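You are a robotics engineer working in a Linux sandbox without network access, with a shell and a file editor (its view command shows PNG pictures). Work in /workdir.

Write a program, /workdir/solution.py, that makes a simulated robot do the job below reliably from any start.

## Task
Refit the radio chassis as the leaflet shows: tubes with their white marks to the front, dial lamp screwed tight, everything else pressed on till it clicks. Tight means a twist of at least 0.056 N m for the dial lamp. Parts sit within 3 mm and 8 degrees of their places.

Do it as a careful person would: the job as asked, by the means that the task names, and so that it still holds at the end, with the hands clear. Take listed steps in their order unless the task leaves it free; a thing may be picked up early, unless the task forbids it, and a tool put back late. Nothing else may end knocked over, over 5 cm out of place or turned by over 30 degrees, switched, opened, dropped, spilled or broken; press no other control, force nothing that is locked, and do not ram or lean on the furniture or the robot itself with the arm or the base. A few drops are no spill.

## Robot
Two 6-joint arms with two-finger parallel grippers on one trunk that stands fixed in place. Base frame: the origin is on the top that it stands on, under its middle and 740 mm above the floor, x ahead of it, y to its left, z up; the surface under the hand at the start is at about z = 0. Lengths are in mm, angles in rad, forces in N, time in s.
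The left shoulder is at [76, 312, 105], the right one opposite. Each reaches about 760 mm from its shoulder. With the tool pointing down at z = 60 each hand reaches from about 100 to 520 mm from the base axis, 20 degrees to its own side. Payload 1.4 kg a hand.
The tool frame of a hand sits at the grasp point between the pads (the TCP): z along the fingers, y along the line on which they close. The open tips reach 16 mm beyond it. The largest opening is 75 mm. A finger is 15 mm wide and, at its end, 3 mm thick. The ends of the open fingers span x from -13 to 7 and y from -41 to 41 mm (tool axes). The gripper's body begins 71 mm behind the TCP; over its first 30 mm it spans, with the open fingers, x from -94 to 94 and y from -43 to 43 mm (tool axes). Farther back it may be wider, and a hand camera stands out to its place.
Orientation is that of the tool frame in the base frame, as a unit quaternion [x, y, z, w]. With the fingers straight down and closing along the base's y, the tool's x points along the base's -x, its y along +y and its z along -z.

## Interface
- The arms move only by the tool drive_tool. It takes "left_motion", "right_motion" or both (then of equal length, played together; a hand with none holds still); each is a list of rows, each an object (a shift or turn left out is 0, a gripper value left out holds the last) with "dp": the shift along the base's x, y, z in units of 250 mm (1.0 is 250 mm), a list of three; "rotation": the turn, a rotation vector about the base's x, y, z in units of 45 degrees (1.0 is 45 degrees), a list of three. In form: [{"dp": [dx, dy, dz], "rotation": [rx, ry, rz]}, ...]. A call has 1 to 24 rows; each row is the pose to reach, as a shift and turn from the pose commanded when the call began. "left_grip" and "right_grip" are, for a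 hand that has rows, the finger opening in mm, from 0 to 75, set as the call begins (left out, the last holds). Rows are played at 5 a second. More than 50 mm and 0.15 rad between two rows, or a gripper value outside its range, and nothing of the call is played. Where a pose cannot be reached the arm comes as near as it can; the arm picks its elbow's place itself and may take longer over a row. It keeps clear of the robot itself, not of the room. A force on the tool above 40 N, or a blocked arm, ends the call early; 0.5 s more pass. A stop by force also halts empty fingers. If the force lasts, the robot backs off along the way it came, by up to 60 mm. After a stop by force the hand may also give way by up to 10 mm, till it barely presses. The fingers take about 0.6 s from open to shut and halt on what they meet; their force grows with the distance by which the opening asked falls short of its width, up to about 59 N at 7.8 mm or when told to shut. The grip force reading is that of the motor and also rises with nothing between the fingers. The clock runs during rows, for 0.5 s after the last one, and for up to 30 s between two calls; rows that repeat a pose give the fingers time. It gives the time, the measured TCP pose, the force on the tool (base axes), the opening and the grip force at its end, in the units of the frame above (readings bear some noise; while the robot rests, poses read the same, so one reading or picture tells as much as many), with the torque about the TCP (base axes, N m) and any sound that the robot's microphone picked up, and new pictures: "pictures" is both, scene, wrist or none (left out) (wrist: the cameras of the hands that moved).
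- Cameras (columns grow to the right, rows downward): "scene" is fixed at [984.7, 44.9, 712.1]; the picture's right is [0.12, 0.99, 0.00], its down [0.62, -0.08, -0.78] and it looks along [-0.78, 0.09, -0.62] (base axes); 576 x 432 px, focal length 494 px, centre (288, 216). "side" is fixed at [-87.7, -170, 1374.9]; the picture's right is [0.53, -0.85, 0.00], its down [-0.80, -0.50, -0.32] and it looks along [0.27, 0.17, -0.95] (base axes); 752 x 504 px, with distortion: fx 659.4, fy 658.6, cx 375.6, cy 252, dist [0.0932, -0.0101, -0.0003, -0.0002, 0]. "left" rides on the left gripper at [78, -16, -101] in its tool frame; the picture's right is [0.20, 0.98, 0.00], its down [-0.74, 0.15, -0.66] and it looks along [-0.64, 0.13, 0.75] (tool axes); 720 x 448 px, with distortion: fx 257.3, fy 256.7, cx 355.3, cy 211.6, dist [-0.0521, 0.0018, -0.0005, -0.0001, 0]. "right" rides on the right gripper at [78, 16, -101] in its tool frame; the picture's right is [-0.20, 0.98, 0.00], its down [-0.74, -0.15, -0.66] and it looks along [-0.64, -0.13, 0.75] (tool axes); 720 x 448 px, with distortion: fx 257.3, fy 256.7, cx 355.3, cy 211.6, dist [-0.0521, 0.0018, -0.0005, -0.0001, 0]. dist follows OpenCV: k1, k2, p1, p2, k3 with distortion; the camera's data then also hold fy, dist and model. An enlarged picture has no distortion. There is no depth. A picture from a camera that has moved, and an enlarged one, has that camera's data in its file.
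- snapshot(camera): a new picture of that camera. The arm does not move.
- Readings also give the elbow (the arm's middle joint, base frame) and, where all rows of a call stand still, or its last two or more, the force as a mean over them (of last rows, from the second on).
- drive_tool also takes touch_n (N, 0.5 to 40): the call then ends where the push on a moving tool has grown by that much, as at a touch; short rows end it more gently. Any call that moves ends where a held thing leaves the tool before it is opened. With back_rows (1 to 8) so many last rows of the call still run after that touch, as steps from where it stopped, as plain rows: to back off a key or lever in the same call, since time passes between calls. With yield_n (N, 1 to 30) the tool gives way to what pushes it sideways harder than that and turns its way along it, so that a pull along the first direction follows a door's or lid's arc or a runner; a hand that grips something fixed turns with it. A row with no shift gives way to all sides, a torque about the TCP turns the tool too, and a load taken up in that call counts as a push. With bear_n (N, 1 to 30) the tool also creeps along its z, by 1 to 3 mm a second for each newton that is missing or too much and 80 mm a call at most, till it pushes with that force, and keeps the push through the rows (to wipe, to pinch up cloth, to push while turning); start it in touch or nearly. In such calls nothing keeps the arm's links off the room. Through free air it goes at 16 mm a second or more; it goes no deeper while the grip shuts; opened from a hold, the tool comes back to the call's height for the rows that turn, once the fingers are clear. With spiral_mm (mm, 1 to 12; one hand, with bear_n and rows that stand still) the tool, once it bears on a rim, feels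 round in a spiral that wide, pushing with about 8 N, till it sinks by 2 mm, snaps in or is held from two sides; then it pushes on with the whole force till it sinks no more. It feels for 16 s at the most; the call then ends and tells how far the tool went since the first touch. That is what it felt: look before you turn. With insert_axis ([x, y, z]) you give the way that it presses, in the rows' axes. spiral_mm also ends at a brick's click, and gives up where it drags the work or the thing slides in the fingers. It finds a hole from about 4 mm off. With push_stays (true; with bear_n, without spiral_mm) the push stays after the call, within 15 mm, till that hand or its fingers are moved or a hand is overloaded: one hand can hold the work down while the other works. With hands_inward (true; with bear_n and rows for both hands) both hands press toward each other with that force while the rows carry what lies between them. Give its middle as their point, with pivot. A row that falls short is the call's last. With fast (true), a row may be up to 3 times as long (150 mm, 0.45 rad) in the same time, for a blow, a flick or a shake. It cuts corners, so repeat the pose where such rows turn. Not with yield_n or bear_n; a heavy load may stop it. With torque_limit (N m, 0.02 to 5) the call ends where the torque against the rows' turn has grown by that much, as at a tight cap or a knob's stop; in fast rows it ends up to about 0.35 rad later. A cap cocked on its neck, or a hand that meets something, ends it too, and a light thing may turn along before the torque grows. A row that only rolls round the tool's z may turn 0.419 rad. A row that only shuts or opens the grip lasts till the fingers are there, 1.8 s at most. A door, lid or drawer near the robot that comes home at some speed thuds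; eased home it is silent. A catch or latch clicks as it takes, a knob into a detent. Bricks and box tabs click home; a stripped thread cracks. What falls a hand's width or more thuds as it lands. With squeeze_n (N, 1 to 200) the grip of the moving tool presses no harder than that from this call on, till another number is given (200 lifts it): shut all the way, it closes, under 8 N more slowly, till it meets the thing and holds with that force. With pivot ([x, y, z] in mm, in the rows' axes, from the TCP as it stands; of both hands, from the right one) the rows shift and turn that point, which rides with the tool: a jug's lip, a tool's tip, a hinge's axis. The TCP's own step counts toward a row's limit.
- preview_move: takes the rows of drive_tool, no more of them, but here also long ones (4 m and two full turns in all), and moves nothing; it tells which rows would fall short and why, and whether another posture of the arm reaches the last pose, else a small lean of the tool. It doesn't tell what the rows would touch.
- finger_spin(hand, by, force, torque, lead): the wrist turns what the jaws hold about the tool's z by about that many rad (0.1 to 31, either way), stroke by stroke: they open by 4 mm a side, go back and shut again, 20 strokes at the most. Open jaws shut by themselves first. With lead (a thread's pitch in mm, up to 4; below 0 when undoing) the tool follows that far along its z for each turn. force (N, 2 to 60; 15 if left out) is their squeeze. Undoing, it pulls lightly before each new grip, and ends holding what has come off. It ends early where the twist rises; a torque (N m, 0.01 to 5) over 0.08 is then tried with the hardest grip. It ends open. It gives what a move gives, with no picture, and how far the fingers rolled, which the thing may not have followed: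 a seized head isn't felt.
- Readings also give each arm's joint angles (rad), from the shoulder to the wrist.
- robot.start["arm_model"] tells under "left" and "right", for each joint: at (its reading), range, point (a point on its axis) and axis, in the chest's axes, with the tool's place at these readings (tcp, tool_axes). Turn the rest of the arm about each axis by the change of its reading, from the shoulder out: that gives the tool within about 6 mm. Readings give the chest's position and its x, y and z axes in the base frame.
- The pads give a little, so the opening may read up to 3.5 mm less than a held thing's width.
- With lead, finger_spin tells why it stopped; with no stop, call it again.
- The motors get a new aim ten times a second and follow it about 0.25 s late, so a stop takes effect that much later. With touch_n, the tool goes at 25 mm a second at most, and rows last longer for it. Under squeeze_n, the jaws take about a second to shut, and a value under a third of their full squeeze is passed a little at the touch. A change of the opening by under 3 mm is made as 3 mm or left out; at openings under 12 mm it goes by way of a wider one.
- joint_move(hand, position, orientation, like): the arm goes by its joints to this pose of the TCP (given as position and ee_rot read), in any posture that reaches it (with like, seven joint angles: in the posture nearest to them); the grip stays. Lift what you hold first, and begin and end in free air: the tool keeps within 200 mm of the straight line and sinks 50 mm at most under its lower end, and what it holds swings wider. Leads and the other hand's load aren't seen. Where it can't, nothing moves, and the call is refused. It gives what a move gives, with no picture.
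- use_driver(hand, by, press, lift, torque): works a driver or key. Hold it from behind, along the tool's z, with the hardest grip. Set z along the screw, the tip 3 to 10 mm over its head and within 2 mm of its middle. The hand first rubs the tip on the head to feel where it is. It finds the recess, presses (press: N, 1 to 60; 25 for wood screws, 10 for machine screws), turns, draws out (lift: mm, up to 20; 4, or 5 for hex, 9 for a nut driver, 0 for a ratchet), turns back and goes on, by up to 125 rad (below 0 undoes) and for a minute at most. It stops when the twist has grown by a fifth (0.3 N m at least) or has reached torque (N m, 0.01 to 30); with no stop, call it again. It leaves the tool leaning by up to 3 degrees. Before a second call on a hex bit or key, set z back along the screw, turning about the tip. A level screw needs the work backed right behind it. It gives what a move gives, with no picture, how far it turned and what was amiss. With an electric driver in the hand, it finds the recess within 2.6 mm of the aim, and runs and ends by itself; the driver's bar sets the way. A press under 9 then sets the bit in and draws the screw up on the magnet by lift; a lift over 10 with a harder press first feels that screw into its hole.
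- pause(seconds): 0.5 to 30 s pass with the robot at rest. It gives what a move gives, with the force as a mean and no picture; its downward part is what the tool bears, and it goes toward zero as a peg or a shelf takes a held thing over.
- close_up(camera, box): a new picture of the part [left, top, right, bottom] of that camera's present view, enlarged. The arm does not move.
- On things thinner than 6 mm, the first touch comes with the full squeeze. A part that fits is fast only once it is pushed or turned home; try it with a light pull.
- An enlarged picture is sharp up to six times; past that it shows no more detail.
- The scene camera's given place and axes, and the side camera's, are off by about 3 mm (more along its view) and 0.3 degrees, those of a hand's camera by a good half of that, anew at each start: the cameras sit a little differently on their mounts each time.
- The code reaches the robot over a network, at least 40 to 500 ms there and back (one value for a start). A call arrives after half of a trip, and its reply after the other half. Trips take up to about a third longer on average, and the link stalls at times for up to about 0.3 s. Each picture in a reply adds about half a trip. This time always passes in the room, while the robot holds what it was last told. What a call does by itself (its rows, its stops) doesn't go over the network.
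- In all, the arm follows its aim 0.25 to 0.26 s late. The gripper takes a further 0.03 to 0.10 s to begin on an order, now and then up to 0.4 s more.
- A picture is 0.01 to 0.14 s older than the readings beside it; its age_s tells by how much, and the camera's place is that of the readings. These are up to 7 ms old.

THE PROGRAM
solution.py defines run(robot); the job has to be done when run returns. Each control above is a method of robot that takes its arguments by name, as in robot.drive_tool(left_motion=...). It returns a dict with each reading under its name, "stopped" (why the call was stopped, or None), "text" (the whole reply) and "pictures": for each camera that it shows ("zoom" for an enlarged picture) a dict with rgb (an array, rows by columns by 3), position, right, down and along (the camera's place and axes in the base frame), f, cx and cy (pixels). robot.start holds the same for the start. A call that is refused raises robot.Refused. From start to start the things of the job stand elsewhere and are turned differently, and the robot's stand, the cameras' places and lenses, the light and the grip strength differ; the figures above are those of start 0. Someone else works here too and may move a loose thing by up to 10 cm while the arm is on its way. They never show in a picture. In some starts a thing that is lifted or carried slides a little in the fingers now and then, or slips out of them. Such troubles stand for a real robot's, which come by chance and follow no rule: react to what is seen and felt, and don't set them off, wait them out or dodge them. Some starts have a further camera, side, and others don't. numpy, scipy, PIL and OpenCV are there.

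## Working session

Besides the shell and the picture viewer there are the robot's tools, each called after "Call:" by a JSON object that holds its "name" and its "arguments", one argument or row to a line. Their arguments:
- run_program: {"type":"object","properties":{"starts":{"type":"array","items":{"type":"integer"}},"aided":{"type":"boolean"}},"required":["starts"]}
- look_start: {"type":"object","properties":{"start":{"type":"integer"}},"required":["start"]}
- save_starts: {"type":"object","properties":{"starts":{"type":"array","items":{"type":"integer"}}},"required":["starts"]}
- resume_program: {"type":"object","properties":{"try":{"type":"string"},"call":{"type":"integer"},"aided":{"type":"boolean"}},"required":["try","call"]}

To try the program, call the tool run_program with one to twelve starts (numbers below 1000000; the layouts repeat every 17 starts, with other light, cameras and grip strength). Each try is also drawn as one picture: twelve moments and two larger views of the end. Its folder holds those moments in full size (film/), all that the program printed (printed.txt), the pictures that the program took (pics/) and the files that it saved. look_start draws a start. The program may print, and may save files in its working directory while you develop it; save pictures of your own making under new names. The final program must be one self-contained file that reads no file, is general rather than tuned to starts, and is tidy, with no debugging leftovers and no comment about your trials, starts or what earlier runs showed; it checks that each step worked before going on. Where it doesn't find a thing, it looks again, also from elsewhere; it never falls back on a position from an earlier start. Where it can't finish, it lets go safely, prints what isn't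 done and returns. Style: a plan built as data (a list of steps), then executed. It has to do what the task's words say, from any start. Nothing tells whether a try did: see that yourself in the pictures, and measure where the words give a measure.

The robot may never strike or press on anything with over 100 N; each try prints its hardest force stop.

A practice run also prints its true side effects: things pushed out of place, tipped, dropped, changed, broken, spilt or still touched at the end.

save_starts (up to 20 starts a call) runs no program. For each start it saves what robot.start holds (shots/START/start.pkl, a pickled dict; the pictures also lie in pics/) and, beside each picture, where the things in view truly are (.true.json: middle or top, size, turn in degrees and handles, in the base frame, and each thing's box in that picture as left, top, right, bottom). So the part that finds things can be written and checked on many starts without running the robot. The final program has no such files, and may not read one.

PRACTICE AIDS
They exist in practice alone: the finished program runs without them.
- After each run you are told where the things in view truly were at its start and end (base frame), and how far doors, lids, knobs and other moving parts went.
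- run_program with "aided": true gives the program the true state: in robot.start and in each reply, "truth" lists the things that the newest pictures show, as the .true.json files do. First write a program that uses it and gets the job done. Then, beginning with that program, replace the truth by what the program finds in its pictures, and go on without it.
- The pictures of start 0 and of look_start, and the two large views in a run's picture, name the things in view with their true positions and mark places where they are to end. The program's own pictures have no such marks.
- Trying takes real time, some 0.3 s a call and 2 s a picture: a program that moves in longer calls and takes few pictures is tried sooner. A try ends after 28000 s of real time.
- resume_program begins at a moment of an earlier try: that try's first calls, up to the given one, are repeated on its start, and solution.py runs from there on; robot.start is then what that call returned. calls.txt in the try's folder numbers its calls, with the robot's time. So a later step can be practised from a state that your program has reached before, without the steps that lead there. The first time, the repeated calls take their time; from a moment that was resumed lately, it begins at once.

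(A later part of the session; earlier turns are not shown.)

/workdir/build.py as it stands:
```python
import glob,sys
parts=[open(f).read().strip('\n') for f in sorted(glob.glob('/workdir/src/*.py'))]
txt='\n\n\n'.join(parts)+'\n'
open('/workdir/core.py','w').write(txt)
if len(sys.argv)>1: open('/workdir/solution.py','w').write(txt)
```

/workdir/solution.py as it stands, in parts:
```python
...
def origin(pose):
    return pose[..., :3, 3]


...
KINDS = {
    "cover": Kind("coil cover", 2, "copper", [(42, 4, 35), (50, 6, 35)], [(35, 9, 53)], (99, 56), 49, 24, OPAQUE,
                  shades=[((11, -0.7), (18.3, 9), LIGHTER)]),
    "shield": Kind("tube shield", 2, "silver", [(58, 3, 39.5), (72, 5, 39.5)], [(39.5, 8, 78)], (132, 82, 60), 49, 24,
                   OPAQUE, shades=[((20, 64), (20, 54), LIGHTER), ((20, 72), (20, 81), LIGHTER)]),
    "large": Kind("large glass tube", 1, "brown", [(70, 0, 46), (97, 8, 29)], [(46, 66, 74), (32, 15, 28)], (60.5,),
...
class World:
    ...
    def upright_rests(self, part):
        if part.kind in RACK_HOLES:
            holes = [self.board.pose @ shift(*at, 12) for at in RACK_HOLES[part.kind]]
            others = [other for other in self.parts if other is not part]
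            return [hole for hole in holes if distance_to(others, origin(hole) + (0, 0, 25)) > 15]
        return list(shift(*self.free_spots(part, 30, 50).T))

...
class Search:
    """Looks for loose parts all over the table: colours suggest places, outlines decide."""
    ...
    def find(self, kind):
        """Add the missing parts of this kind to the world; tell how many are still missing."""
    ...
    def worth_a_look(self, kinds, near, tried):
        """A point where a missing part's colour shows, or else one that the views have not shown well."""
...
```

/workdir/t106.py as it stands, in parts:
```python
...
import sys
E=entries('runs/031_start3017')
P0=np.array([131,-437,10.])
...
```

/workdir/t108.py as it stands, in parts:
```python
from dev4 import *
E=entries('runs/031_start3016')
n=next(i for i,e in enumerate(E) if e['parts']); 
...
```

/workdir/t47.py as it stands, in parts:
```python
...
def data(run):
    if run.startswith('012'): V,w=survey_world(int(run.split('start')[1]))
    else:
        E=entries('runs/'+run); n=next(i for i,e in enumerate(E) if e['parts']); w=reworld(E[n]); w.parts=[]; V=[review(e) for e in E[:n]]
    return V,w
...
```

```bash
cd /workdir; cat src/65_plan.py | sed -n 1,212p; cat src/70_sight.py
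```

```text
# ---------------------------------------------------------------- choosing grasps and paths

PITCHES = np.arange(-140, 141, 10) * DEG  # between the tool and the part's axis; above 0 the camera sees its side
SPINS = np.arange(24) * 15 * DEG
FINGER_GAP = 5  # room between an open finger and the part
CARRY_COST, RESCUE_COST = 4.0, 12.0
DROPS = (0, 8, 16)  # how far above a rest a part may be let go that sits badly in the fingers

Carry = namedtuple("Carry", "arm hold grasp seat goal final cost")
NO_CARRY = Carry(*[None] * 6, np.inf)

# poses: a place, by the part's turn about its own axis; ahead: the cost of the carries that follow from there.
# costs: that and the cost of each grasp there; fair: a total cost at which no later station is worth trying.
Station = namedtuple("Station", "poses final costs ahead fair")


def grasp_at(height, depth, pitch, spin):
    return turn("z", spin) @ shift(z=height) @ turn("y", -pitch) @ HAND_DOWN @ shift(z=-depth)


@lru_cache(None)
def grasps(kind):
    """The tool's poses in a part's frame, by hold, pitch and spin."""
    height, depth, _ = np.array(KINDS[kind].holds).T[:, :, None, None]
    return grasp_at(height, depth, PITCHES[:, None], SPINS)


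def lift_of(part, pose):
    """How far above this pose the part, or the open hand around it, starts and ends a journey."""
    if lean(pose) > 45 * DEG:
        return 42
    z = origin(pose)[2]
    return max(part.shape.high[2] - part.spec.holds[0][0] + 25, (z > PLATE - 3) * (part.spec.gates[0] + 20 - z))


def hand_costs(arm, world, part, poses, holding, opening, push=0):
    """How awkward it is to hold the part at these poses with these grasps; infinite where it cannot be done."""
    tools = poses @ holding
    lift = lift_of(part, poses.reshape(-1, 4, 4)[0])
    (q, _), room = arm.solve(np.array([tools, backed_off(tools, lift)]))
    pressing = q + deflection(q, origin(inverse(holding)), (0, 0, -push))
    room = np.minimum(room.min(0), joint_room(pressing) + 0.04)
    usable = (room > (0.01 if arm.load else 0.04)) & (tools[:, 2, 2] < -0.3)
    usable &= lag(q, pressing) < 1.15 * MOST_LAG
    costs = np.where(usable, 0.5 * (1 + tools[:, 2, 2]) + (np.maximum(0.25 - room, 0) / 0.2) ** 2, np.inf)
    costs += (np.maximum(lag(q, pressing) - 85, 0) / 20) ** 2 + world.mistrust(arm, tools)
    if usable.any():
        gap = arm.clearance(q[usable], world.bodies(part), opening, enough=8)
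        tightness = 2 * (1 - gap / 8) ** 2 + 1.5 * np.maximum(2 - gap, 0)
        costs[usable] += np.where(gap > (-2.5 if arm.load else 0), tightness, np.inf)
    return costs


def grasp_costs(arms, world, part, pose, seating=False):
    """The cost of each grasp at this pose: by the part's turn about its own axis, arm, hold, pitch and spin."""
    table = grasps(part.kind)
    costs = np.full((len(arms), *table.shape[:3]), np.inf, np.float32)
    for arm, arm_costs in zip(arms, costs):
        for hold, (_, _, width) in enumerate(part.spec.holds):
            down = (pose @ table[hold])[..., 2, 2] < -0.3
            arm_costs[hold][down] = 0.2 * hold + hand_costs(
                arm, world, part, pose, table[hold][down], width + 2 * FINGER_GAP, seating * part.spec.push)
    costs += seating * ((PITCHES[:, None] - 15 * DEG) / (25 * DEG)) ** 2
    return np.stack([np.roll(costs, -k, -1) for k in range(len(SPINS))])


def stations(arms, world, part, seat, due):
    """Where the part may be brought: its seat if it is due, then places to take it anew, ever more carries away."""
    table = grasp_costs(arms, world, part, seat, True)[:1 if part.keyed else None]
    if np.isinf(table).all():
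        raise Setback(f"no hand has room at the place of the {part.spec.name}")
    if due:
        yield Station(seat @ turn("z", SPINS[:len(table)]), origin(seat)[2] > RACK, table, 0, CARRY_COST + 2)
    onward = table.min(0)
    for carries, rests in enumerate([world.upright_rests, world.lying_rests, world.upright_rests], 1):
        before, rests = onward, rests(part)
        detours = [(norm(origin(rest) - part.middle) + norm(origin(rest) - origin(seat))) / 1000 for rest in rests]
        for tried, i in enumerate(np.argsort(detours), 1):
            table = grasp_costs(arms, world, part, rests[i])
            ahead = (table + before).min((1, 2, 3, 4)) + CARRY_COST + detours[i]
            table += ahead.reshape(-1, 1, 1, 1, 1)
            onward = np.minimum(onward, table.min(0))
            fair = CARRY_COST * carries + (1 + 0.1 * tried if tried < len(rests) else CARRY_COST + 2)
            yield Station(rests[i] @ turn("z", SPINS), False, table, ahead, fair)


def plan_carry(arms, world, part, seat, due):
    """The next carry on the part's way to its seat."""
    picking, best = grasp_costs(arms, world, part, part.pose)[0], NO_CARRY
    for station in stations(arms, world, part, seat, due) if np.isfinite(picking).any() else []:
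        costs = picking + station.costs
        spin, arm, *grasp = np.unravel_index(costs.argmin(), costs.shape)
        if costs.min() < best.cost:
            best = Carry(arms[arm], part.spec.holds[grasp[0]], grasps(part.kind)[tuple(grasp)], seat,
                         station.poses[spin], station.final, costs.min())
        if best.cost < station.fair:
            break
    return best


def rescue_costs(arm, world, part, span, twist, samples):
    """The grasps for rows of height, depth, pitch, spin and offset between the fingers, and what each costs."""
    height, depth, pitch, spin, offset = samples.T
    centred = grasp_at(height, depth, pitch, spin) @ turn("z", twist)
    tools, table, costs = part.pose @ centred, centred @ shift(y=offset), np.full(len(samples), np.inf)
    fair = np.flatnonzero((tools[:, 2, 2] < -0.5) & (np.abs(tools[:, 2, 1]) < 0.6))[:4000]
    if len(fair):
        fingers = apply(centred[fair], finger_points(span)).reshape(-1, 3)
        closing = part.shape.distance(fingers, 1).reshape(len(fair), -1).min(1) > -0.8
        costs[fair] = hand_costs(arm, world, part, part.pose, table[fair], span + 2 * FINGER_GAP)
        costs[fair[~closing]] = np.inf
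    costs += (np.maximum(depth - 6, 0) / 4) ** 2 + (offset / 5) ** 2 + (height / part.shape.high[2] - 0.6) ** 2
    return table, costs


def plan_rescue(arms, world, part, seat):
    """Any grasp that gets a part out of a tight place: with the fingertips, by wedging it aside, or end to end."""
    length, random, best = part.shape.high[2], np.random.default_rng(len(world.failed_tools)), NO_CARRY
    ways = [(width, 0, (low, 2, PITCHES[0], -4, -8), (high, 14, PITCHES[-1], 4, 8))
            for width, low, high in part.spec.barrels]
    ways += [(length, twist * DEG, (length / 2, 2, 60 * DEG, -4, -2), (length / 2, 13, 100 * DEG, 4, 2))
             for twist in (90, -90) if length < 45]
    for arm, (span, twist, low, high) in product(arms, ways):
        samples = random.uniform(low, high, (30000, 5))
        for scatter in np.outer((0.08, 0.03, 0), np.subtract(high, low)):
            table, costs = rescue_costs(arm, world, part, span, twist, samples)
            i = costs.argmin()
            if RESCUE_COST + costs[i] < best.cost:
                best = Carry(arm, (*samples[i, :2], span), table[i], seat, None, False, RESCUE_COST + costs[i])
            samples = random.normal(samples[i], scatter * (1, 2, 0.5, 0.5, 2), (800, 5)).clip(low, high)
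    return best


def putting_costs(arm, world, goals, seating):
    """How awkward it is to bring the held part to these poses as it sits in the fingers."""
    opening = arm.opening + 2 + 2 * FINGER_GAP
    return hand_costs(arm, world, arm.load, goals, arm.grasp, opening, seating * arm.load.spec.push)


def replan_carry(arms, world, carry):
    """The carry, with another goal if it has none or the part has slid so that its goal is out of reach."""
    arm, part, best = carry.arm, carry.arm.load, NO_CARRY
    if carry.goal is not None and np.isfinite(putting_costs(arm, world, carry.goal[None], carry.final)).all():
        return carry
    for station in stations(arms, world, part, carry.seat, carry.final):
        for drop in (0,) if station.final else DROPS:
            goals = shift(z=drop) @ station.poses
            total = putting_costs(arm, world, goals, station.final)
            total += np.minimum(station.ahead, 2 * RESCUE_COST) + CARRY_COST * drop
            if total.min() < best.cost:
                best = carry._replace(goal=goals[total.argmin()], final=station.final, cost=total.min())
        if best.cost < station.fair:
            break
    if best is NO_CARRY:
        raise Setback(f"there is no place in reach for the {part.spec.name}")
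    return best


def plan_twist(arms, world, part):
    """The arm and the first grasp of the longest stroke about the part's axis, and the angle of that stroke."""
    hold, options = part.spec.holds[-1], []
    for arm in arms:
        for holding in grasps(part.kind)[-1, np.abs(PITCHES - 5 * DEG) < 20 * DEG]:
            ends = hand_costs(arm, world, part, part.pose, holding, hold[2] + 2 * FINGER_GAP)
            q, room = arm.solve(part.pose @ holding)
            free = (room > 0.07) & (arm.clearance(q, world.bodies(part), hold[2] + 20) > 3)
            for first, steps in zip(*grid(np.flatnonzero(np.isfinite(ends)), np.arange(2, 13))):
                way = (first - np.arange(steps + 1)) % len(SPINS)
                if free[way].all() and np.abs(np.diff(q[way, 5])).max() < 1:
                    cost = ends[way[[0, -1]]].mean() + 24 / steps + 40 * (1 + holding[0, 2, 2])
                    options.append((Carry(arm, hold, holding[first], part.pose, part.pose, True, cost), SPINS[steps]))
    if not options:
        raise Setback(f"no hand has room to turn the {part.spec.name}")
    return min(options, key=lambda option: option[0].cost)


def plan_path(arm, bodies, goal, opening):
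    """Straight legs in joint space from where the arm is to the goal, as clear of everything as can be."""
    def ways_out(q):
        up, way = grid((30, 70, 120, 180), (0, 1, 2))
        x, y = 70 * np.array([(0, 0), (-np.cos(q[0]), -np.sin(q[0])), (1, 0)])[way].T
        lifted = arm.solve(shift(x, y, up) @ arm.trim @ arm.model.tool(q))[0].clip(JOINT_LOW + 0.09, JOINT_HIGH - 0.09)
        lifted[:, 2] = np.maximum(lifted[:, 2], STRETCHED - 0.1)
        return [*lifted, np.r_[q[0], arm.rest[1:5], q[5]]]

    def dense(i, j):
        return np.linspace(stops[i], stops[j], lengths[i, j])

    def shortfall(path):
        away = norm(origin(arm.model.tool(path))[:, None] - end_points)
        wanted = np.minimum((end_gaps - 2 + 0.25 * away).min(1), 16)
        return max(0, (wanted - arm.clearance(path, bodies, opening, grasp)).max())

    stops, grasp = np.array([arm.q, goal, *ways_out(arm.q), *ways_out(goal)]), arm.grasp if arm.load else None
    end_points, end_gaps = origin(arm.model.tool(stops[:2])), arm.clearance(stops[:2], bodies, opening, grasp)
    lengths = 2 + (np.abs(stops[:, None] - stops) @ JOINT_LEVERS / 14).astype(int)
    costs, shortfalls = lengths + 3.0, {}
    while True:
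        before = dijkstra(costs, indices=0, return_predecessors=True)[1]
        route = [(before[1], 1)]
        while route[0][0]:
            route.insert(0, (before[route[0][0]], route[0][0]))
        if all(leg in shortfalls for leg in route):
            break
        for leg in set(route) - set(shortfalls):
            shortfalls[leg] = shortfalls[leg[::-1]] = shortfall(dense(*leg))
            costs[leg] = costs[leg[::-1]] = costs[leg] + 20 * shortfalls[leg] * (1 + shortfalls[leg])
    if max(shortfalls[leg] for leg in route) > 12:
        raise Setback("there is no free path")
    return [dense(*leg) for leg in route]


# ---------------------------------------------------------------- looking

WIDE = (6, 4, 2.5, 1.5, 1, 0.8)
CLOSE = (3, 2, 1.5, 1, 0.8)
POOR_FIT = 0.35


class Eyes:
    """Takes pictures and keeps the arms and the world in step with them."""

    def __init__(self, link, world):
        self.link, self.world = link, world

    def picture(self, camera):
        picture = self.link.call("snapshot", camera=camera)["pictures"][camera]
        return View(picture, camera_pose(picture))

    def look(self, arm):
        """A view from the hand's camera, placed by the edges of the board and the chassis."""
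        view, model = self.picture(arm.side), arm.model
        tool = model.tool(arm.q, arm.strain)
        view.pose, view.posture = tool @ model.camera_mount(), (arm, arm.q, arm.strain)
        view.hide([apply(tool, hull) for hull in hand_hulls(arm.opening)], 3)
        doubt = model.uncertainty(arm.q, arm.strain)
        if np.diag(doubt)[3:].max() > 0.012 ** 2:
            turns = stack(*grid(spread(-0.135, 0.135, 0.01), spread(-0.135, 0.135, 0.01), spread(-0.075, 0.075, 0.03)))
            moves = motion(np.c_[0 * turns, rotate(view.pose, turns)], origin(view.pose))
            scores = sum(edge_scores(view, mark.shape, moves @ mark.pose, 1.5, 3)[0] for mark in self.world.radio)
            self.place(view, inverse(moves[scores.argmax()]) @ view.pose, certainty(10, 10, 10, 0.06, 0.06, 0.06))
        else:
            self.place(view, view.pose, np.linalg.inv(9 * doubt))
        arm.trim = view.pose @ inverse(model.tool(arm.q, arm.strain) @ model.camera_mount())
        if arm.load:
            arm.load.pose = arm.tool @ inverse(arm.grasp)
        return view

    def place(self, view, guess, prior):
        """Find the view's pose from a guess, and let its arm learn from it."""
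        (arm, q, strain), world = view.posture, self.world
        others = [*world.parts, world.leaflet, arm.robot]
        fit = register([view.moved(guess)], world.radio, others, origin(guess), prior, WIDE)
        if fit.quality > 0.45 and fit.count > 40:
            view.pose = inverse(fit.move) @ guess
            arm.model.learn(q, strain, view.pose, fit.information)
            arm.robot.pose = shift(*arm.model.terms[18:20])
        return fit

    def recalibrate(self, views):
        """Correct the board's pose beside the chassis, and then the views and what the arms have learnt."""
        (board, chassis), loose = self.world.radio, certainty(8, 8, 8, 0.03, 0.03, 0.03)
        information, pull, about = certainty(10, 10, 0.01, 1e-5, 1e-5, 0.03), np.zeros(6), origin(board.pose)
        for view in views:
            view.posture[0].model.fixes.clear()
            fits = [register([view], [body], self.world.radio, about, loose, WIDE) for body in (chassis, board)]
            if min(fit.quality for fit in fits) > 0.45:
                weight = np.linalg.inv(sum(np.linalg.inv(fit.information + loose) for fit in fits))
                information += weight
                pull += weight @ difference(*[fit.move @ board.pose for fit in fits])
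        board.pose = flattened(motion(np.linalg.solve(information, pull), about) @ board.pose)
        for view in views:
            self.place(view, view.pose, loose)

    def refit(self, part, views, prior, about=None):
        """Correct a part's pose if the views show it there; tell whether they do."""
        about = part.middle if about is None else about
        fit = register(views, [part], self.world.bodies(part), about, prior, CLOSE)
        if fit.quality > POOR_FIT:
            part.pose = fit.move @ part.pose
        return fit.quality > POOR_FIT or fit.count < 12

    def check(self, part, view):
        """Correct where a resting part is; its height and its distance are better known than one view could tell."""
        sight = np.r_[unit(origin(view.pose) - part.middle), 0, 0, 0]
        prior = certainty(2.5, 2.5, 0.1, 0.004, 0.004, 0.03 * np.sin(lean(part.pose)) + 0.001)
        if not self.refit(part, [view], prior + np.outer(sight, sight) / 0.25 ** 2):
            part.inspected = False
            raise Setback(f"the {part.spec.name} is not where it was")

    @staticmethod
    def slip_prior(tool):
        """A part slides downward in the fingers, or turns about the line on which they close."""
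        return certainty(0.4, 0.4, 1.2, 1, 1, 1) + certainty(9, 0.7, 9, 0.004, 0.012, 0.004, axes=tool)

    def check_load(self, arm):
        """Look at the held part and correct the grasp."""
        view, part = self.look(arm), arm.load
        if arm.empty:
            raise Setback(f"the {part.spec.name} has left the fingers")
        part.views = [view] + [old.moved(view.pose) for old in part.views[:1]]
        part.pose = arm.tool @ inverse(arm.first_grasp)
        self.refit(part, part.views, self.slip_prior(arm.tool), origin(arm.tool))
        arm.grasp = inverse(part.pose) @ arm.tool

    def better_grasp(self, arm, rival=None):
        """A grasp, this one or any, that the last view of the held part shows much better than the known one."""
        def travel(poses):
            return norm(apply(poses, ends) - apply(part.pose, ends)).mean(-1)

        def shown(pose):
            fit = register([view], [Body(part.shape, pose)], self.world.bodies(part), origin(tool),
                           self.slip_prior(tool) / 4, CLOSE)
            return fit.quality * fit.count / (fit.count + 10), fit.move @ pose

        part, view, tool = arm.load, arm.load.views[0], arm.tool
        ends = stack(0, 0, (0, part.shape.high[2]))
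        if rival is None:
            x, z = grid(*[spread(-90, 90, 2)] * 2)
            held = part.shape.distance(apply(arm.grasp, stack(-x, 0, 5 - z)), 12) < 9
            turned = tool @ turn("y", spread(-1.6, 1.6, 0.07))
            poses = (turned[:, None] @ shift(x[held], 0, z[held]) @ inverse(arm.grasp)).reshape(-1, 4, 4)
            totals, counts = edge_scores(view, part.shape, poses, 2, 2)
            rivals = poses[(totals / (counts + 10) - np.outer((0.001, 0.003, 0.008), travel(poses))).argmax(1)]
        else:
            rivals = [tool @ inverse(rival)]
        grasp, best = None, shown(part.pose)[0]
        for score, pose in map(shown, rivals):
            merit = score - min(0.1 + 0.004 * travel(pose), 0.25)
            if score > POOR_FIT and merit > best:
                grasp, best = inverse(pose) @ tool, merit
        return grasp
```

```bash
cd /workdir; cat > t109.py <<'E'
from dev4 import *
from t47 import data
for run in ('031_start3016','031_start3017'):
    V,w=data(run); s=Search(w,V,0.08); kinds=[k for k in KINDS if s.find(k)]; tried=[]
    for i in range(6): tried.append(s.worth_a_look(kinds,origin(w.board.pose),tried))
    print(run,kinds,[t.round().tolist() for t in tried])
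    s=Search(w,[]); print(s.worth_a_look(['lamp'],origin(w.board.pose),[]), [k for k in KINDS if s.find(k)], w.upright_rests(w.parts[2])[0][:3,3])
E
python3 t109.py; python3 build.py x; cp solution.py final_v2.py; wc solution.py; python3 -m pyflakes solution.py 2>&1 | head; grep -n "open(\|pickle\|import " solution.py
```

```text
031_start3016 ['cover', 'shield', 'lamp'] [[380.0, -365.0, 23.0], [525.0, 160.0, 14.0], [210.0, -395.0, 14.0], [275.0, 315.0, 39.0], [520.0, -155.0, 14.0], [520.0, 85.0, 14.0]]
[275.  310.   38.7] ['cover', 'shield', 'lamp'] [427.9 400.7  12. ]
031_start3017 ['cover', 'knob'] [[190.0, -185.0, 14.0], [510.0, 135.0, 14.0], [510.0, -20.0, 14.0], [520.0, -190.0, 17.0], [375.0, 520.0, 14.0], [285.0, -505.0, 14.0]]
[280.  -65.   62.7] ['cover', 'knob'] [ 330. -300.    9.]
  2200  13403 109698 solution.py
python3.13: No module named pyflakes
5:from collections import namedtuple
6:from contextlib import suppress
7:from copy import copy
8:from functools import lru_cache
9:from itertools import product
11:import cv2
12:import numpy as np
13:from scipy import ndimage
14:from scipy.sparse.csgraph import dijkstra
15:from scipy.spatial.transform import Rotation
```

Call:
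{"name": "run_program", "arguments": {
  "starts": [4012,4014,4016,4018,4019,4020,4022,4023,4024,4025,4026,4028]
}}

```text
start 4012: the program ran to its end; ended at 1706 s after 884 calls; force stops 0; side effects: none; picture: runs/032_start4012/film.png
truly, at the start (base frame, mm): radio chassis middle [330.0, 128.0, 57.0], turned -86.0 degrees; large glass tube middle [382.0, 497.0, 67.0], turned -88.0 degrees; small glass tube middle [385.0, 432.0, 53.0], turned -68.0 degrees; small glass tube middle [387.0, 368.0, 53.0], turned -103.0 degrees; black metal tube middle [307.0, 495.0, 44.0], turned -113.0 degrees; black metal tube middle [310.0, 430.0, 44.0], turned -78.0 degrees; silver tube shield middle [202.0, -103.0, 28.0], turned 85.0 degrees; silver tube shield middle [403.0, -254.0, 29.0], turned 79.0 degrees; copper coil cover middle [506.0, 66.0, 18.0], turned 6.0 degrees; copper coil cover middle [357.0, -179.0, 27.0], turned -25.0 degrees; cream knob middle [421.0, -144.0, 19.0], turned -178.0 degrees; cream knob middle [186.0, -289.0, 13.0], turned 97.0 degrees; cream knob middle [235.0, -230.0, 19.0], turned 77.0 degrees; dial lamp middle [266.0, 408.0, 17.0], turned 30.0 degrees; brown felt board middle [321.0, 125.0, 13.0], turned -88.0 degrees; radio leaflet middle [617.0, 8.0, 133.0], turned -93.0 degrees
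truly, at the end (base frame, mm): radio chassis middle [330.0, 129.0, 57.0], turned -86.0 degrees; large glass tube middle [382.0, 204.0, 105.0], turned -86.0 degrees; small glass tube middle [386.0, 145.0, 91.0], turned -86.0 degrees; small glass tube middle [329.0, 4.0, 91.0], turned -86.0 degrees; black metal tube middle [393.0, 35.0, 82.0], turned -86.0 degrees; black metal tube middle [296.0, 267.0, 82.0], turned -86.0 degrees; silver tube shield middle [330.0, 4.0, 94.0], turned 139.0 degrees; silver tube shield middle [387.0, 145.0, 94.0], turned -58.0 degrees; copper coil cover middle [390.0, 89.0, 80.0], turned -11.0 degrees; copper coil cover middle [397.0, -19.0, 80.0], turned 4.0 degrees; cream knob middle [260.0, 119.0, 75.0], turned 156.0 degrees; cream knob middle [265.0, 49.0, 75.0], turned -125.0 degrees; cream knob middle [256.0, 189.0, 75.0], turned 37.0 degrees; dial lamp middle [312.0, 213.0, 75.0], turned 169.0 degrees; brown felt board middle [321.0, 125.0, 13.0], turned -88.0 degrees
Setback in 'press on knob 3 of 3': the knob did not go home.
The radio is refitted.

start 4014: the program ran to its end; ended at 1326 s after 758 calls; force stops 0; side effects: none; picture: runs/032_start4014/film.png
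truly, at the start (base frame, mm): radio chassis middle [367.0, 138.0, 57.0], turned -91.0 degrees; large glass tube middle [439.0, 506.0, 67.0], turned -91.0 degrees; small glass tube middle [437.0, 441.0, 53.0], turned -71.0 degrees; small glass tube middle [436.0, 376.0, 53.0], turned -106.0 degrees; black metal tube middle [364.0, 508.0, 44.0], turned -116.0 degrees; black metal tube middle [362.0, 443.0, 44.0], turned -81.0 degrees; silver tube shield middle [375.0, -220.0, 29.0], turned 108.0 degrees; silver tube shield middle [450.0, -273.0, 28.0], turned 150.0 degrees; copper coil cover middle [425.0, -94.0, 27.0], turned 126.0 degrees; copper coil cover middle [225.0, -81.0, 27.0], turned 69.0 degrees; cream knob middle [273.0, -274.0, 19.0], turned 101.0 degrees; cream knob middle [170.0, -181.0, 10.0], turned 56.0 degrees; cream knob middle [237.0, -208.0, 19.0], turned 177.0 degrees; dial lamp middle [287.0, 420.0, 33.0], turned -91.0 degrees; brown felt board middle [355.0, 138.0, 13.0], turned -91.0 degrees; radio leaflet middle [618.0, 159.0, 133.0], turned -93.0 degrees
truly, at the end (base frame, mm): radio chassis middle [367.0, 138.0, 57.0], turned -91.0 degrees; large glass tube middle [426.0, 209.0, 105.0], turned -91.0 degrees; small glass tube middle [424.0, 149.0, 91.0], turned -91.0 degrees; small glass tube middle [356.0, 13.0, 91.0], turned -92.0 degrees; black metal tube middle [421.0, 39.0, 82.0], turned -92.0 degrees; black metal tube middle [345.0, 279.0, 82.0], turned -92.0 degrees; silver tube shield middle [425.0, 149.0, 94.0], turned 85.0 degrees; silver tube shield middle [355.0, 14.0, 94.0], turned 148.0 degrees; copper coil cover middle [421.0, -15.0, 80.0], turned 74.0 degrees; copper coil cover middle [423.0, 93.0, 80.0], turned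 104.0 degrees; cream knob middle [295.0, 65.0, 75.0], turned 54.0 degrees; cream knob middle [298.0, 205.0, 75.0], turned 84.0 degrees; cream knob middle [296.0, 135.0, 75.0], turned 115.0 degrees; dial lamp middle [357.0, 224.0, 75.0], turned 133.0 degrees; brown felt board middle [355.0, 138.0, 13.0], turned -91.0 degrees
The radio is refitted.

start 4016: the program ran to its end; ended at 1341 s after 741 calls; force stops 0; side effects: none; picture: runs/032_start4016/film.png
truly, at the start (base frame, mm): radio chassis middle [302.0, 130.0, 57.0], turned -90.0 degrees; large glass tube middle [365.0, 500.0, 67.0], turned -90.0 degrees; small glass tube middle [365.0, 435.0, 53.0], turned -70.0 degrees; small glass tube middle [365.0, 370.0, 53.0], turned -105.0 degrees; black metal tube middle [290.0, 500.0, 44.0], turned -115.0 degrees; black metal tube middle [290.0, 435.0, 44.0], turned -80.0 degrees; silver tube shield middle [428.0, -83.0, 27.0], turned 50.0 degrees; silver tube shield middle [346.0, -270.0, 29.0], turned -16.0 degrees; copper coil cover middle [421.0, -224.0, 27.0], turned 135.0 degrees; copper coil cover middle [358.0, -95.0, 27.0], turned 39.0 degrees; cream knob middle [190.0, -120.0, 19.0], turned 160.0 degrees; cream knob middle [186.0, -253.0, 19.0], turned 86.0 degrees; cream knob middle [78.0, -150.0, 10.0], turned 4.0 degrees; dial lamp middle [215.0, 410.0, 33.0], turned -90.0 degrees; brown felt board middle [290.0, 130.0, 13.0], turned -90.0 degrees
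truly, at the end (base frame, mm): radio chassis middle [302.0, 130.0, 57.0], turned -90.0 degrees; large glass tube middle [359.0, 202.0, 105.0], turned -90.0 degrees; small glass tube middle [359.0, 142.0, 91.0], turned -90.0 degrees; small glass tube middle [293.0, 5.0, 91.0], turned -90.0 degrees; black metal tube middle [360.0, 32.0, 82.0], turned -90.0 degrees; black metal tube middle [277.0, 270.0, 82.0], turned -90.0 degrees; silver tube shield middle [294.0, 5.0, 94.0], turned 100.0 degrees; silver tube shield middle [360.0, 142.0, 94.0], turned -150.0 degrees; copper coil cover middle [360.0, 86.0, 80.0], turned -151.0 degrees; copper coil cover middle [360.0, -22.0, 80.0], turned -56.0 degrees; cream knob middle [232.0, 195.0, 75.0], turned 115.0 degrees; cream knob middle [232.0, 125.0, 75.0], turned -12.0 degrees; cream knob middle [232.0, 55.0, 75.0], turned -26.0 degrees; dial lamp middle [290.0, 215.0, 75.0], turned 60.0 degrees; brown felt board middle [290.0, 130.0, 13.0], turned -90.0 degrees
Setback in 'press on knob 2 of 3': the knob is not where it was.
The radio is refitted.

start 4018: the program ran to its end; ended at 1160 s after 701 calls; force stops 0; side effects: none; picture: runs/032_start4018/film.png
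truly, at the start (base frame, mm): radio chassis middle [364.0, 84.0, 57.0], turned -89.0 degrees; large glass tube middle [421.0, 455.0, 67.0], turned -89.0 degrees; small glass tube middle [422.0, 390.0, 53.0], turned -69.0 degrees; small glass tube middle [423.0, 325.0, 53.0], turned -104.0 degrees; black metal tube middle [346.0, 453.0, 44.0], turned -114.0 degrees; black metal tube middle [347.0, 388.0, 44.0], turned -79.0 degrees; silver tube shield middle [239.0, -43.0, 28.0], turned 18.0 degrees; silver tube shield middle [354.0, -245.0, 29.0], turned -126.0 degrees; copper coil cover middle [500.0, -207.0, 24.0], turned 54.0 degrees; copper coil cover middle [285.0, -186.0, 27.0], turned -151.0 degrees; cream knob middle [403.0, -292.0, 19.0], turned 131.0 degrees; cream knob middle [234.0, -291.0, 19.0], turned -146.0 degrees; cream knob middle [239.0, -197.0, 19.0], turned 105.0 degrees; dial lamp middle [272.0, 362.0, 33.0], turned -89.0 degrees; brown felt board middle [352.0, 84.0, 13.0], turned -89.0 degrees; radio leaflet middle [615.0, 103.0, 133.0], turned -91.0 degrees
truly, at the end (base frame, mm): radio chassis middle [364.0, 84.0, 57.0], turned -89.0 degrees; large glass tube middle [420.0, 157.0, 105.0], turned -89.0 degrees; small glass tube middle [421.0, 97.0, 91.0], turned -89.0 degrees; small glass tube middle [358.0, -41.0, 91.0], turned -89.0 degrees; black metal tube middle [337.0, 223.0, 82.0], turned -89.0 degrees; black metal tube middle [424.0, -13.0, 82.0], turned -89.0 degrees; silver tube shield middle [359.0, -41.0, 94.0], turned -44.0 degrees; silver tube shield middle [422.0, 97.0, 94.0], turned -119.0 degrees; copper coil cover middle [423.0, 41.0, 80.0], turned -174.0 degrees; copper coil cover middle [425.0, -67.0, 80.0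], turned -109.0 degrees; cream knob middle [296.0, 8.0, 75.0], turned -180.0 degrees; cream knob middle [293.0, 148.0, 75.0], turned -61.0 degrees; cream knob middle [294.0, 78.0, 75.0], turned 172.0 degrees; dial lamp middle [351.0, 169.0, 75.0], turned 138.0 degrees
The radio is refitted.

start 4019: the program ran to its end; ended at 1133 s after 682 calls; force stops 1, the hardest at 40 N; side effects: none; picture: runs/032_start4019/film.png
truly, at the start (base frame, mm): radio chassis middle [355.0, 34.0, 57.0], turned -91.0 degrees; large glass tube middle [424.0, 402.0, 67.0], turned -91.0 degrees; small glass tube middle [423.0, 337.0, 53.0], turned -71.0 degrees; small glass tube middle [422.0, 272.0, 53.0], turned -106.0 degrees; black metal tube middle [349.0, 404.0, 44.0], turned -116.0 degrees; black metal tube middle [348.0, 339.0, 44.0], turned -81.0 degrees; silver tube shield middle [386.0, -379.0, 28.0], turned 2.0 degrees; silver tube shield middle [453.0, -299.0, 29.0], turned 50.0 degrees; copper coil cover middle [345.0, -209.0, 27.0], turned 113.0 degrees; copper coil cover middle [203.0, -396.0, 24.0], turned -138.0 degrees; cream knob middle [349.0, -307.0, 19.0], turned 101.0 degrees; cream knob middle [199.0, -263.0, 16.0], turned -11.0 degrees; cream knob middle [261.0, -330.0, 19.0], turned -91.0 degrees; dial lamp middle [273.0, 315.0, 33.0], turned -91.0 degrees; brown felt board middle [343.0, 34.0, 13.0], turned -91.0 degrees; radio leaflet middle [620.0, -21.0, 133.0], turned -91.0 degrees
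truly, at the end (base frame, mm): radio chassis middle [355.0, 34.0, 57.0], turned -91.0 degrees; large glass tube middle [415.0, 105.0, 105.0], turned -91.0 degrees; small glass tube middle [412.0, 45.0, 91.0], turned -91.0 degrees; small glass tube middle [344.0, -91.0, 91.0], turned -91.0 degrees; black metal tube middle [333.0, 174.0, 82.0], turned -91.0 degrees; black metal tube middle [411.0, -65.0, 82.0], turned -91.0 degrees; silver tube shield middle [345.0, -91.0, 94.0], turned -92.0 degrees; silver tube shield middle [413.0, 45.0, 94.0], turned -120.0 degrees; copper coil cover middle [410.0, -119.0, 80.0], turned 124.0 degrees; copper coil cover middle [412.0, -11.0, 80.0], turned 105.0 degrees; cream knob middle [286.0, 100.0, 75.0], turned 70.0 degrees; cream knob middle [284.0, -40.0, 75.0], turned 169.0 degrees; cream knob middle [285.0, 30.0, 75.0], turned -14.0 degrees; dial lamp middle [345.0, 119.0, 75.0], turned -91.0 degrees
The radio is refitted.

start 4020: the program ran to its end; ended at 1499 s after 800 calls; force stops 0; side effects: none; picture: runs/032_start4020/film.png
truly, at the start (base frame, mm): radio chassis middle [352.0, -70.0, 57.0], turned -90.0 degrees; large glass tube middle [415.0, 300.0, 67.0], turned -90.0 degrees; small glass tube middle [415.0, 235.0, 53.0], turned -70.0 degrees; small glass tube middle [415.0, 170.0, 53.0], turned -105.0 degrees; black metal tube middle [340.0, 300.0, 44.0], turned -115.0 degrees; black metal tube middle [340.0, 235.0, 44.0], turned -80.0 degrees; silver tube shield middle [605.0, -403.0, 20.0], turned 24.0 degrees; silver tube shield middle [219.0, -242.0, 29.0], turned 27.0 degrees; copper coil cover middle [308.0, -511.0, 18.0], turned -81.0 degrees; copper coil cover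 middle [461.0, -322.0, 27.0], turned 23.0 degrees; cream knob middle [281.0, -290.0, 19.0], turned 38.0 degrees; cream knob middle [202.0, -389.0, 16.0], turned 110.0 degrees; cream knob middle [130.0, -437.0, 10.0], turned 0.0 degrees; dial lamp middle [265.0, 210.0, 33.0], turned -90.0 degrees; brown felt board middle [340.0, -70.0, 13.0], turned -90.0 degrees; radio leaflet middle [608.0, -23.0, 133.0], turned -88.0 degrees
truly, at the end (base frame, mm): radio chassis middle [352.0, -70.0, 57.0], turned -90.0 degrees; large glass tube middle [410.0, 2.0, 105.0], turned -90.0 degrees; small glass tube middle [410.0, -58.0, 91.0], turned -90.0 degrees; small glass tube middle [343.0, -195.0, 91.0], turned -90.0 degrees; black metal tube middle [328.0, 70.0, 82.0], turned -90.0 degrees; black metal tube middle [409.0, -168.0, 82.0], turned -90.0 degrees; silver tube shield middle [410.0, -58.0, 94.0], turned 88.0 degrees; silver tube shield middle [344.0, -195.0, 94.0], turned 122.0 degrees; copper coil cover middle [410.0, -114.0, 80.0], turned -117.0 degrees; copper coil cover middle [410.0, -222.0, 80.0], turned 169.0 degrees; cream knob middle [282.0, -75.0, 75.0], turned 53.0 degrees; cream knob middle [282.0, -145.0, 75.0], turned -68.0 degrees; cream knob middle [282.0, -5.0, 75.0], turned 21.0 degrees; dial lamp middle [340.0, 15.0, 75.0], turned 55.0 degrees
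The radio is refitted.

start 4022: the program ran to its end; ended at 1239 s after 719 calls; force stops 0; side effects: none; picture: runs/032_start4022/film.png
truly, at the start (base frame, mm): radio chassis middle [357.0, 150.0, 57.0], turned -90.0 degrees; large glass tube middle [421.0, 519.0, 67.0], turned -90.0 degrees; small glass tube middle [421.0, 454.0, 53.0], turned -70.0 degrees; small glass tube middle [421.0, 389.0, 53.0], turned -105.0 degrees; black metal tube middle [346.0, 519.0, 44.0], turned -115.0 degrees; black metal tube middle [346.0, 454.0, 44.0], turned -80.0 degrees; silver tube shield middle [473.0, -249.0, 28.0], turned -108.0 degrees; silver tube shield middle [278.0, -96.0, 29.0], turned -56.0 degrees; copper coil cover middle [214.0, -66.0, 27.0], turned -107.0 degrees; copper coil cover middle [368.0, -220.0, 27.0], turned 119.0 degrees; cream knob middle [203.0, 209.0, 15.0], turned 124.0 degrees; cream knob middle [135.0, -209.0, 10.0], turned 26.0 degrees; cream knob middle [243.0, -215.0, 19.0], turned -19.0 degrees; dial lamp middle [302.0, 436.0, 17.0], turned -158.0 degrees; brown felt board middle [345.0, 149.0, 13.0], turned -90.0 degrees; radio leaflet middle [611.0, 93.0, 133.0], turned -89.0 degrees
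truly, at the end (base frame, mm): radio chassis middle [358.0, 150.0, 57.0], turned -90.0 degrees; large glass tube middle [415.0, 222.0, 105.0], turned -90.0 degrees; small glass tube middle [415.0, 162.0, 91.0], turned -90.0 degrees; small glass tube middle [349.0, 25.0, 91.0], turned -90.0 degrees; black metal tube middle [416.0, 52.0, 82.0], turned -90.0 degrees; black metal tube middle [333.0, 290.0, 82.0], turned -90.0 degrees; silver tube shield middle [350.0, 25.0, 94.0], turned -134.0 degrees; silver tube shield middle [416.0, 162.0, 94.0], turned -165.0 degrees; copper coil cover middle [416.0, -2.0, 80.0], turned 47.0 degrees; copper coil cover middle [416.0, 106.0, 80.0], turned 60.0 degrees; cream knob middle [288.0, 215.0, 75.0], turned -50.0 degrees; cream knob middle [288.0, 75.0, 75.0], turned 31.0 degrees; cream knob middle [288.0, 145.0, 75.0], turned 69.0 degrees; dial lamp middle [346.0, 235.0, 75.0], turned 165.0 degrees; brown felt board middle [345.0, 149.0, 13.0], turned -90.0 degrees
The radio is refitted.

start 4023: the program ran to its end; ended at 1641 s after 760 calls; force stops 0; side effects: none; picture: runs/032_start4023/film.png
truly, at the start (base frame, mm): radio chassis middle [361.0, 100.0, 57.0], turned -90.0 degrees; large glass tube middle [421.0, 471.0, 67.0], turned -90.0 degrees; small glass tube middle [421.0, 406.0, 53.0], turned -70.0 degrees; small glass tube middle [422.0, 341.0, 53.0], turned -105.0 degrees; black metal tube middle [346.0, 470.0, 44.0], turned -115.0 degrees; black metal tube middle [346.0, 405.0, 44.0], turned -80.0 degrees; silver tube shield middle [475.0, -137.0, 28.0], turned 77.0 degrees; silver tube shield middle [265.0, -126.0, 29.0], turned 145.0 degrees; copper coil cover middle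 [428.0, -263.0, 27.0], turned 102.0 degrees; copper coil cover middle [221.0, 37.0, 27.0], turned 64.0 degrees; cream knob middle [351.0, -133.0, 19.0], turned -139.0 degrees; cream knob middle [149.0, -241.0, 10.0], turned -8.0 degrees; cream knob middle [118.0, -180.0, 10.0], turned 61.0 degrees; dial lamp middle [302.0, 360.0, 17.0], turned -142.0 degrees; brown felt board middle [349.0, 100.0, 13.0], turned -90.0 degrees; radio leaflet middle [613.0, 152.0, 133.0], turned -87.0 degrees
truly, at the end (base frame, mm): radio chassis middle [361.0, 101.0, 57.0], turned -90.0 degrees; large glass tube middle [418.0, 173.0, 105.0], turned -90.0 degrees; small glass tube middle [418.0, 113.0, 91.0], turned -90.0 degrees; small glass tube middle [354.0, -24.0, 91.0], turned -90.0 degrees; black metal tube middle [419.0, 3.0, 82.0], turned -90.0 degrees; black metal tube middle [336.0, 241.0, 82.0], turned -90.0 degrees; silver tube shield middle [354.0, -24.0, 94.0], turned -116.0 degrees; silver tube shield middle [419.0, 113.0, 94.0], turned 99.0 degrees; copper coil cover middle [420.0, -51.0, 80.0], turned 37.0 degrees; copper coil cover middle [419.0, 57.0, 80.0], turned -72.0 degrees; cream knob middle [291.0, 95.0, 75.0], turned 179.0 degrees; cream knob middle [291.0, 25.0, 75.0], turned 173.0 degrees; cream knob middle [290.0, 165.0, 75.0], turned 77.0 degrees; dial lamp middle [348.0, 186.0, 75.0], turned 150.0 degrees
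The radio is refitted.

start 4024: the program ran to its end; ended at 1462 s after 794 calls; force stops 0; side effects: none; picture: runs/032_start4024/film.png
truly, at the start (base frame, mm): radio chassis middle [302.0, 180.0, 57.0], turned -90.0 degrees; large glass tube middle [365.0, 550.0, 67.0], turned -90.0 degrees; small glass tube middle [365.0, 485.0, 53.0], turned -70.0 degrees; small glass tube middle [365.0, 420.0, 53.0], turned -105.0 degrees; black metal tube middle [290.0, 550.0, 44.0], turned -115.0 degrees; black metal tube middle [290.0, 485.0, 44.0], turned -80.0 degrees; silver tube shield middle [171.0, -33.0, 29.0], turned 146.0 degrees; silver tube shield middle [305.0, -215.0, 29.0], turned -77.0 degrees; copper coil cover middle [163.0, 53.0, 27.0], turned 17.0 degrees; copper coil cover middle [374.0, -86.0, 27.0], turned 23.0 degrees; cream knob middle [273.0, -44.0, 19.0], turned -127.0 degrees; cream knob middle [213.0, -212.0, 19.0], turned 170.0 degrees; cream knob middle [59.0, -142.0, 10.0], turned -119.0 degrees; dial lamp middle [215.0, 460.0, 33.0], turned -90.0 degrees; brown felt board middle [290.0, 180.0, 13.0], turned -90.0 degrees; radio leaflet middle [572.0, 110.0, 133.0], turned -90.0 degrees
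truly, at the end (base frame, mm): radio chassis middle [302.0, 180.0, 57.0], turned -90.0 degrees; large glass tube middle [360.0, 252.0, 105.0], turned -90.0 degrees; small glass tube middle [360.0, 192.0, 91.0], turned -90.0 degrees; small glass tube middle [294.0, 55.0, 91.0], turned -90.0 degrees; black metal tube middle [360.0, 82.0, 82.0], turned -90.0 degrees; black metal tube middle [278.0, 320.0, 82.0], turned -90.0 degrees; silver tube shield middle [294.0, 55.0, 94.0], turned 75.0 degrees; silver tube shield middle [360.0, 192.0, 94.0], turned -133.0 degrees; copper coil cover middle [360.0, 136.0, 80.0], turned -147.0 degrees; copper coil cover middle [360.0, 28.0, 80.0], turned -85.0 degrees; cream knob middle [232.0, 245.0, 75.0], turned 175.0 degrees; cream knob middle [232.0, 175.0, 75.0], turned 141.0 degrees; cream knob middle [232.0, 105.0, 75.0], turned -121.0 degrees; dial lamp middle [290.0, 265.0, 75.0], turned 77.0 degrees; brown felt board middle [290.0, 180.0, 13.0], turned -90.0 degrees
Setback in 'press on knob 2 of 3': there is no free path.
Setback in 'press on knob 2 of 3': the knob is not where it was.
Setback in 'press on knob 2 of 3': the knob is not where it was.
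The radio is refitted.

start 4025: the program ran to its end; ended at 1446 s after 770 calls; force stops 0; side effects: none; picture: runs/032_start4025/film.png
truly, at the start (base frame, mm): radio chassis middle [352.0, 30.0, 57.0], turned -90.0 degrees; large glass tube middle [415.0, 400.0, 67.0], turned -90.0 degrees; small glass tube middle [415.0, 335.0, 53.0], turned -70.0 degrees; small glass tube middle [415.0, 270.0, 53.0], turned -105.0 degrees; black metal tube middle [340.0, 400.0, 44.0], turned -115.0 degrees; black metal tube middle [340.0, 335.0, 44.0], turned -80.0 degrees; silver tube shield middle [477.0, -192.0, 27.0], turned 52.0 degrees; silver tube shield middle [252.0, -400.0, 27.0], turned -139.0 degrees; copper coil cover middle [482.0, -262.0, 24.0], turned -28.0 degrees; copper coil cover middle [440.0, -367.0, 27.0], turned -2.0 degrees; cream knob middle [337.0, -213.0, 19.0], turned -174.0 degrees; cream knob middle [148.0, -248.0, 10.0], turned 149.0 degrees; cream knob middle [199.0, -336.0, 15.0], turned -128.0 degrees; dial lamp middle [265.0, 310.0, 33.0], turned -90.0 degrees; brown felt board middle [340.0, 30.0, 13.0], turned -90.0 degrees; radio leaflet middle [625.0, 20.0, 133.0], turned -89.0 degrees
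truly, at the end (base frame, mm): radio chassis middle [352.0, 30.0, 57.0], turned -90.0 degrees; large glass tube middle [410.0, 102.0, 105.0], turned -90.0 degrees; small glass tube middle [410.0, 42.0, 91.0], turned -90.0 degrees; small glass tube middle [343.0, -95.0, 91.0], turned -90.0 degrees; black metal tube middle [328.0, 170.0, 82.0], turned -90.0 degrees; black metal tube middle [410.0, -68.0, 82.0], turned -90.0 degrees; silver tube shield middle [344.0, -95.0, 94.0], turned -119.0 degrees; silver tube shield middle [410.0, 42.0, 94.0], turned -168.0 degrees; copper coil cover middle [410.0, -122.0, 80.0], turned 132.0 degrees; copper coil cover middle [410.0, -14.0, 80.0], turned -59.0 degrees; cream knob middle [282.0, 95.0, 75.0], turned 141.0 degrees; cream knob middle [282.0, -45.0, 75.0], turned -50.0 degrees; cream knob middle [282.0, 25.0, 75.0], turned -10.0 degrees; dial lamp middle [340.0, 115.0, 75.0], turned -90.0 degrees
Setback in 'press on knob 2 of 3': a pose was out of reach.
The radio is refitted.

start 4026: the program ran to its end; ended at 1526 s after 792 calls; force stops 0; side effects: none; picture: runs/032_start4026/film.png
truly, at the start (base frame, mm): radio chassis middle [352.0, 180.0, 57.0], turned -90.0 degrees; large glass tube middle [415.0, 550.0, 67.0], turned -90.0 degrees; small glass tube middle [415.0, 485.0, 53.0], turned -70.0 degrees; small glass tube middle [415.0, 420.0, 53.0], turned -105.0 degrees; black metal tube middle [340.0, 550.0, 44.0], turned -115.0 degrees; black metal tube middle [340.0, 485.0, 44.0], turned -80.0 degrees; silver tube shield middle [375.0, -251.0, 27.0], turned -40.0 degrees; silver tube shield middle [300.0, -137.0, 29.0], turned 150.0 degrees; copper coil cover middle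 [398.0, -132.0, 27.0], turned 134.0 degrees; copper coil cover middle [455.0, -192.0, 27.0], turned 59.0 degrees; cream knob middle [211.0, 150.0, 19.0], turned -11.0 degrees; cream knob middle [131.0, -120.0, 10.0], turned 154.0 degrees; cream knob middle [265.0, -185.0, 19.0], turned -90.0 degrees; dial lamp middle [265.0, 460.0, 33.0], turned -90.0 degrees; brown felt board middle [340.0, 180.0, 13.0], turned -90.0 degrees; radio leaflet middle [611.0, 233.0, 133.0], turned -90.0 degrees
truly, at the end (base frame, mm): radio chassis middle [352.0, 180.0, 57.0], turned -90.0 degrees; large glass tube middle [410.0, 252.0, 105.0], turned -90.0 degrees; small glass tube middle [409.0, 192.0, 91.0], turned -90.0 degrees; small glass tube middle [343.0, 55.0, 91.0], turned -90.0 degrees; black metal tube middle [410.0, 82.0, 82.0], turned -90.0 degrees; black metal tube middle [327.0, 320.0, 82.0], turned -90.0 degrees; silver tube shield middle [410.0, 192.0, 94.0], turned 167.0 degrees; silver tube shield middle [344.0, 55.0, 94.0], turned 72.0 degrees; copper coil cover middle [410.0, 28.0, 80.0], turned 59.0 degrees; copper coil cover middle [410.0, 136.0, 80.0], turned -149.0 degrees; cream knob middle [282.0, 245.0, 75.0], turned 164.0 degrees; cream knob middle [282.0, 175.0, 75.0], turned 50.0 degrees; cream knob middle [282.0, 105.0, 75.0], turned -159.0 degrees; dial lamp middle [340.0, 265.0, 75.0], turned 150.0 degrees; brown felt board middle [340.0, 180.0, 13.0], turned -90.0 degrees
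Setback in 'press on coil cover 2 of 2': stopped in row 6 (right hand): the held thing left the tool; the commanded pose is now the measured one.
The radio is refitted.

start 4028: the program ran to its end; ended at 1179 s after 677 calls; force stops 1, the hardest at 40 N; side effects: none; picture: runs/032_start4028/film.png
truly, at the start (base frame, mm): radio chassis middle [369.0, 42.0, 57.0], turned -90.0 degrees; large glass tube middle [431.0, 412.0, 67.0], turned -90.0 degrees; small glass tube middle [431.0, 347.0, 53.0], turned -70.0 degrees; small glass tube middle [431.0, 282.0, 53.0], turned -105.0 degrees; black metal tube middle [356.0, 412.0, 44.0], turned -115.0 degrees; black metal tube middle [356.0, 347.0, 44.0], turned -80.0 degrees; silver tube shield middle [422.0, -210.0, 29.0], turned 30.0 degrees; silver tube shield middle [452.0, -348.0, 29.0], turned 16.0 degrees; copper coil cover middle [344.0, -210.0, 27.0], turned -26.0 degrees; copper coil cover middle [260.0, -199.0, 27.0], turned 84.0 degrees; cream knob middle [384.0, -357.0, 19.0], turned 69.0 degrees; cream knob middle [148.0, -280.0, 10.0], turned -6.0 degrees; cream knob middle [203.0, -373.0, 10.0], turned 32.0 degrees; dial lamp middle [281.0, 322.0, 33.0], turned -90.0 degrees; brown felt board middle [357.0, 42.0, 13.0], turned -90.0 degrees; radio leaflet middle [612.0, -31.0, 133.0], turned -88.0 degrees
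truly, at the end (base frame, mm): radio chassis middle [369.0, 42.0, 57.0], turned -90.0 degrees; large glass tube middle [427.0, 114.0, 105.0], turned -90.0 degrees; small glass tube middle [426.0, 54.0, 91.0], turned -90.0 degrees; small glass tube middle [360.0, -83.0, 92.0], turned -90.0 degrees; black metal tube middle [345.0, 182.0, 82.0], turned -90.0 degrees; black metal tube middle [427.0, -56.0, 82.0], turned -90.0 degrees; silver tube shield middle [361.0, -83.0, 94.0], turned 178.0 degrees; silver tube shield middle [427.0, 54.0, 94.0], turned -179.0 degrees; copper coil cover middle [427.0, -110.0, 80.0], turned -50.0 degrees; copper coil cover middle [427.0, -2.0, 80.0], turned 82.0 degrees; cream knob middle [299.0, 37.0, 75.0], turned 99.0 degrees; cream knob middle [299.0, -33.0, 75.0], turned 174.0 degrees; cream knob middle [299.0, 107.0, 75.0], turned 152.0 degrees; dial lamp middle [357.0, 127.0, 75.0], turned 71.0 degrees
The radio is refitted.
```

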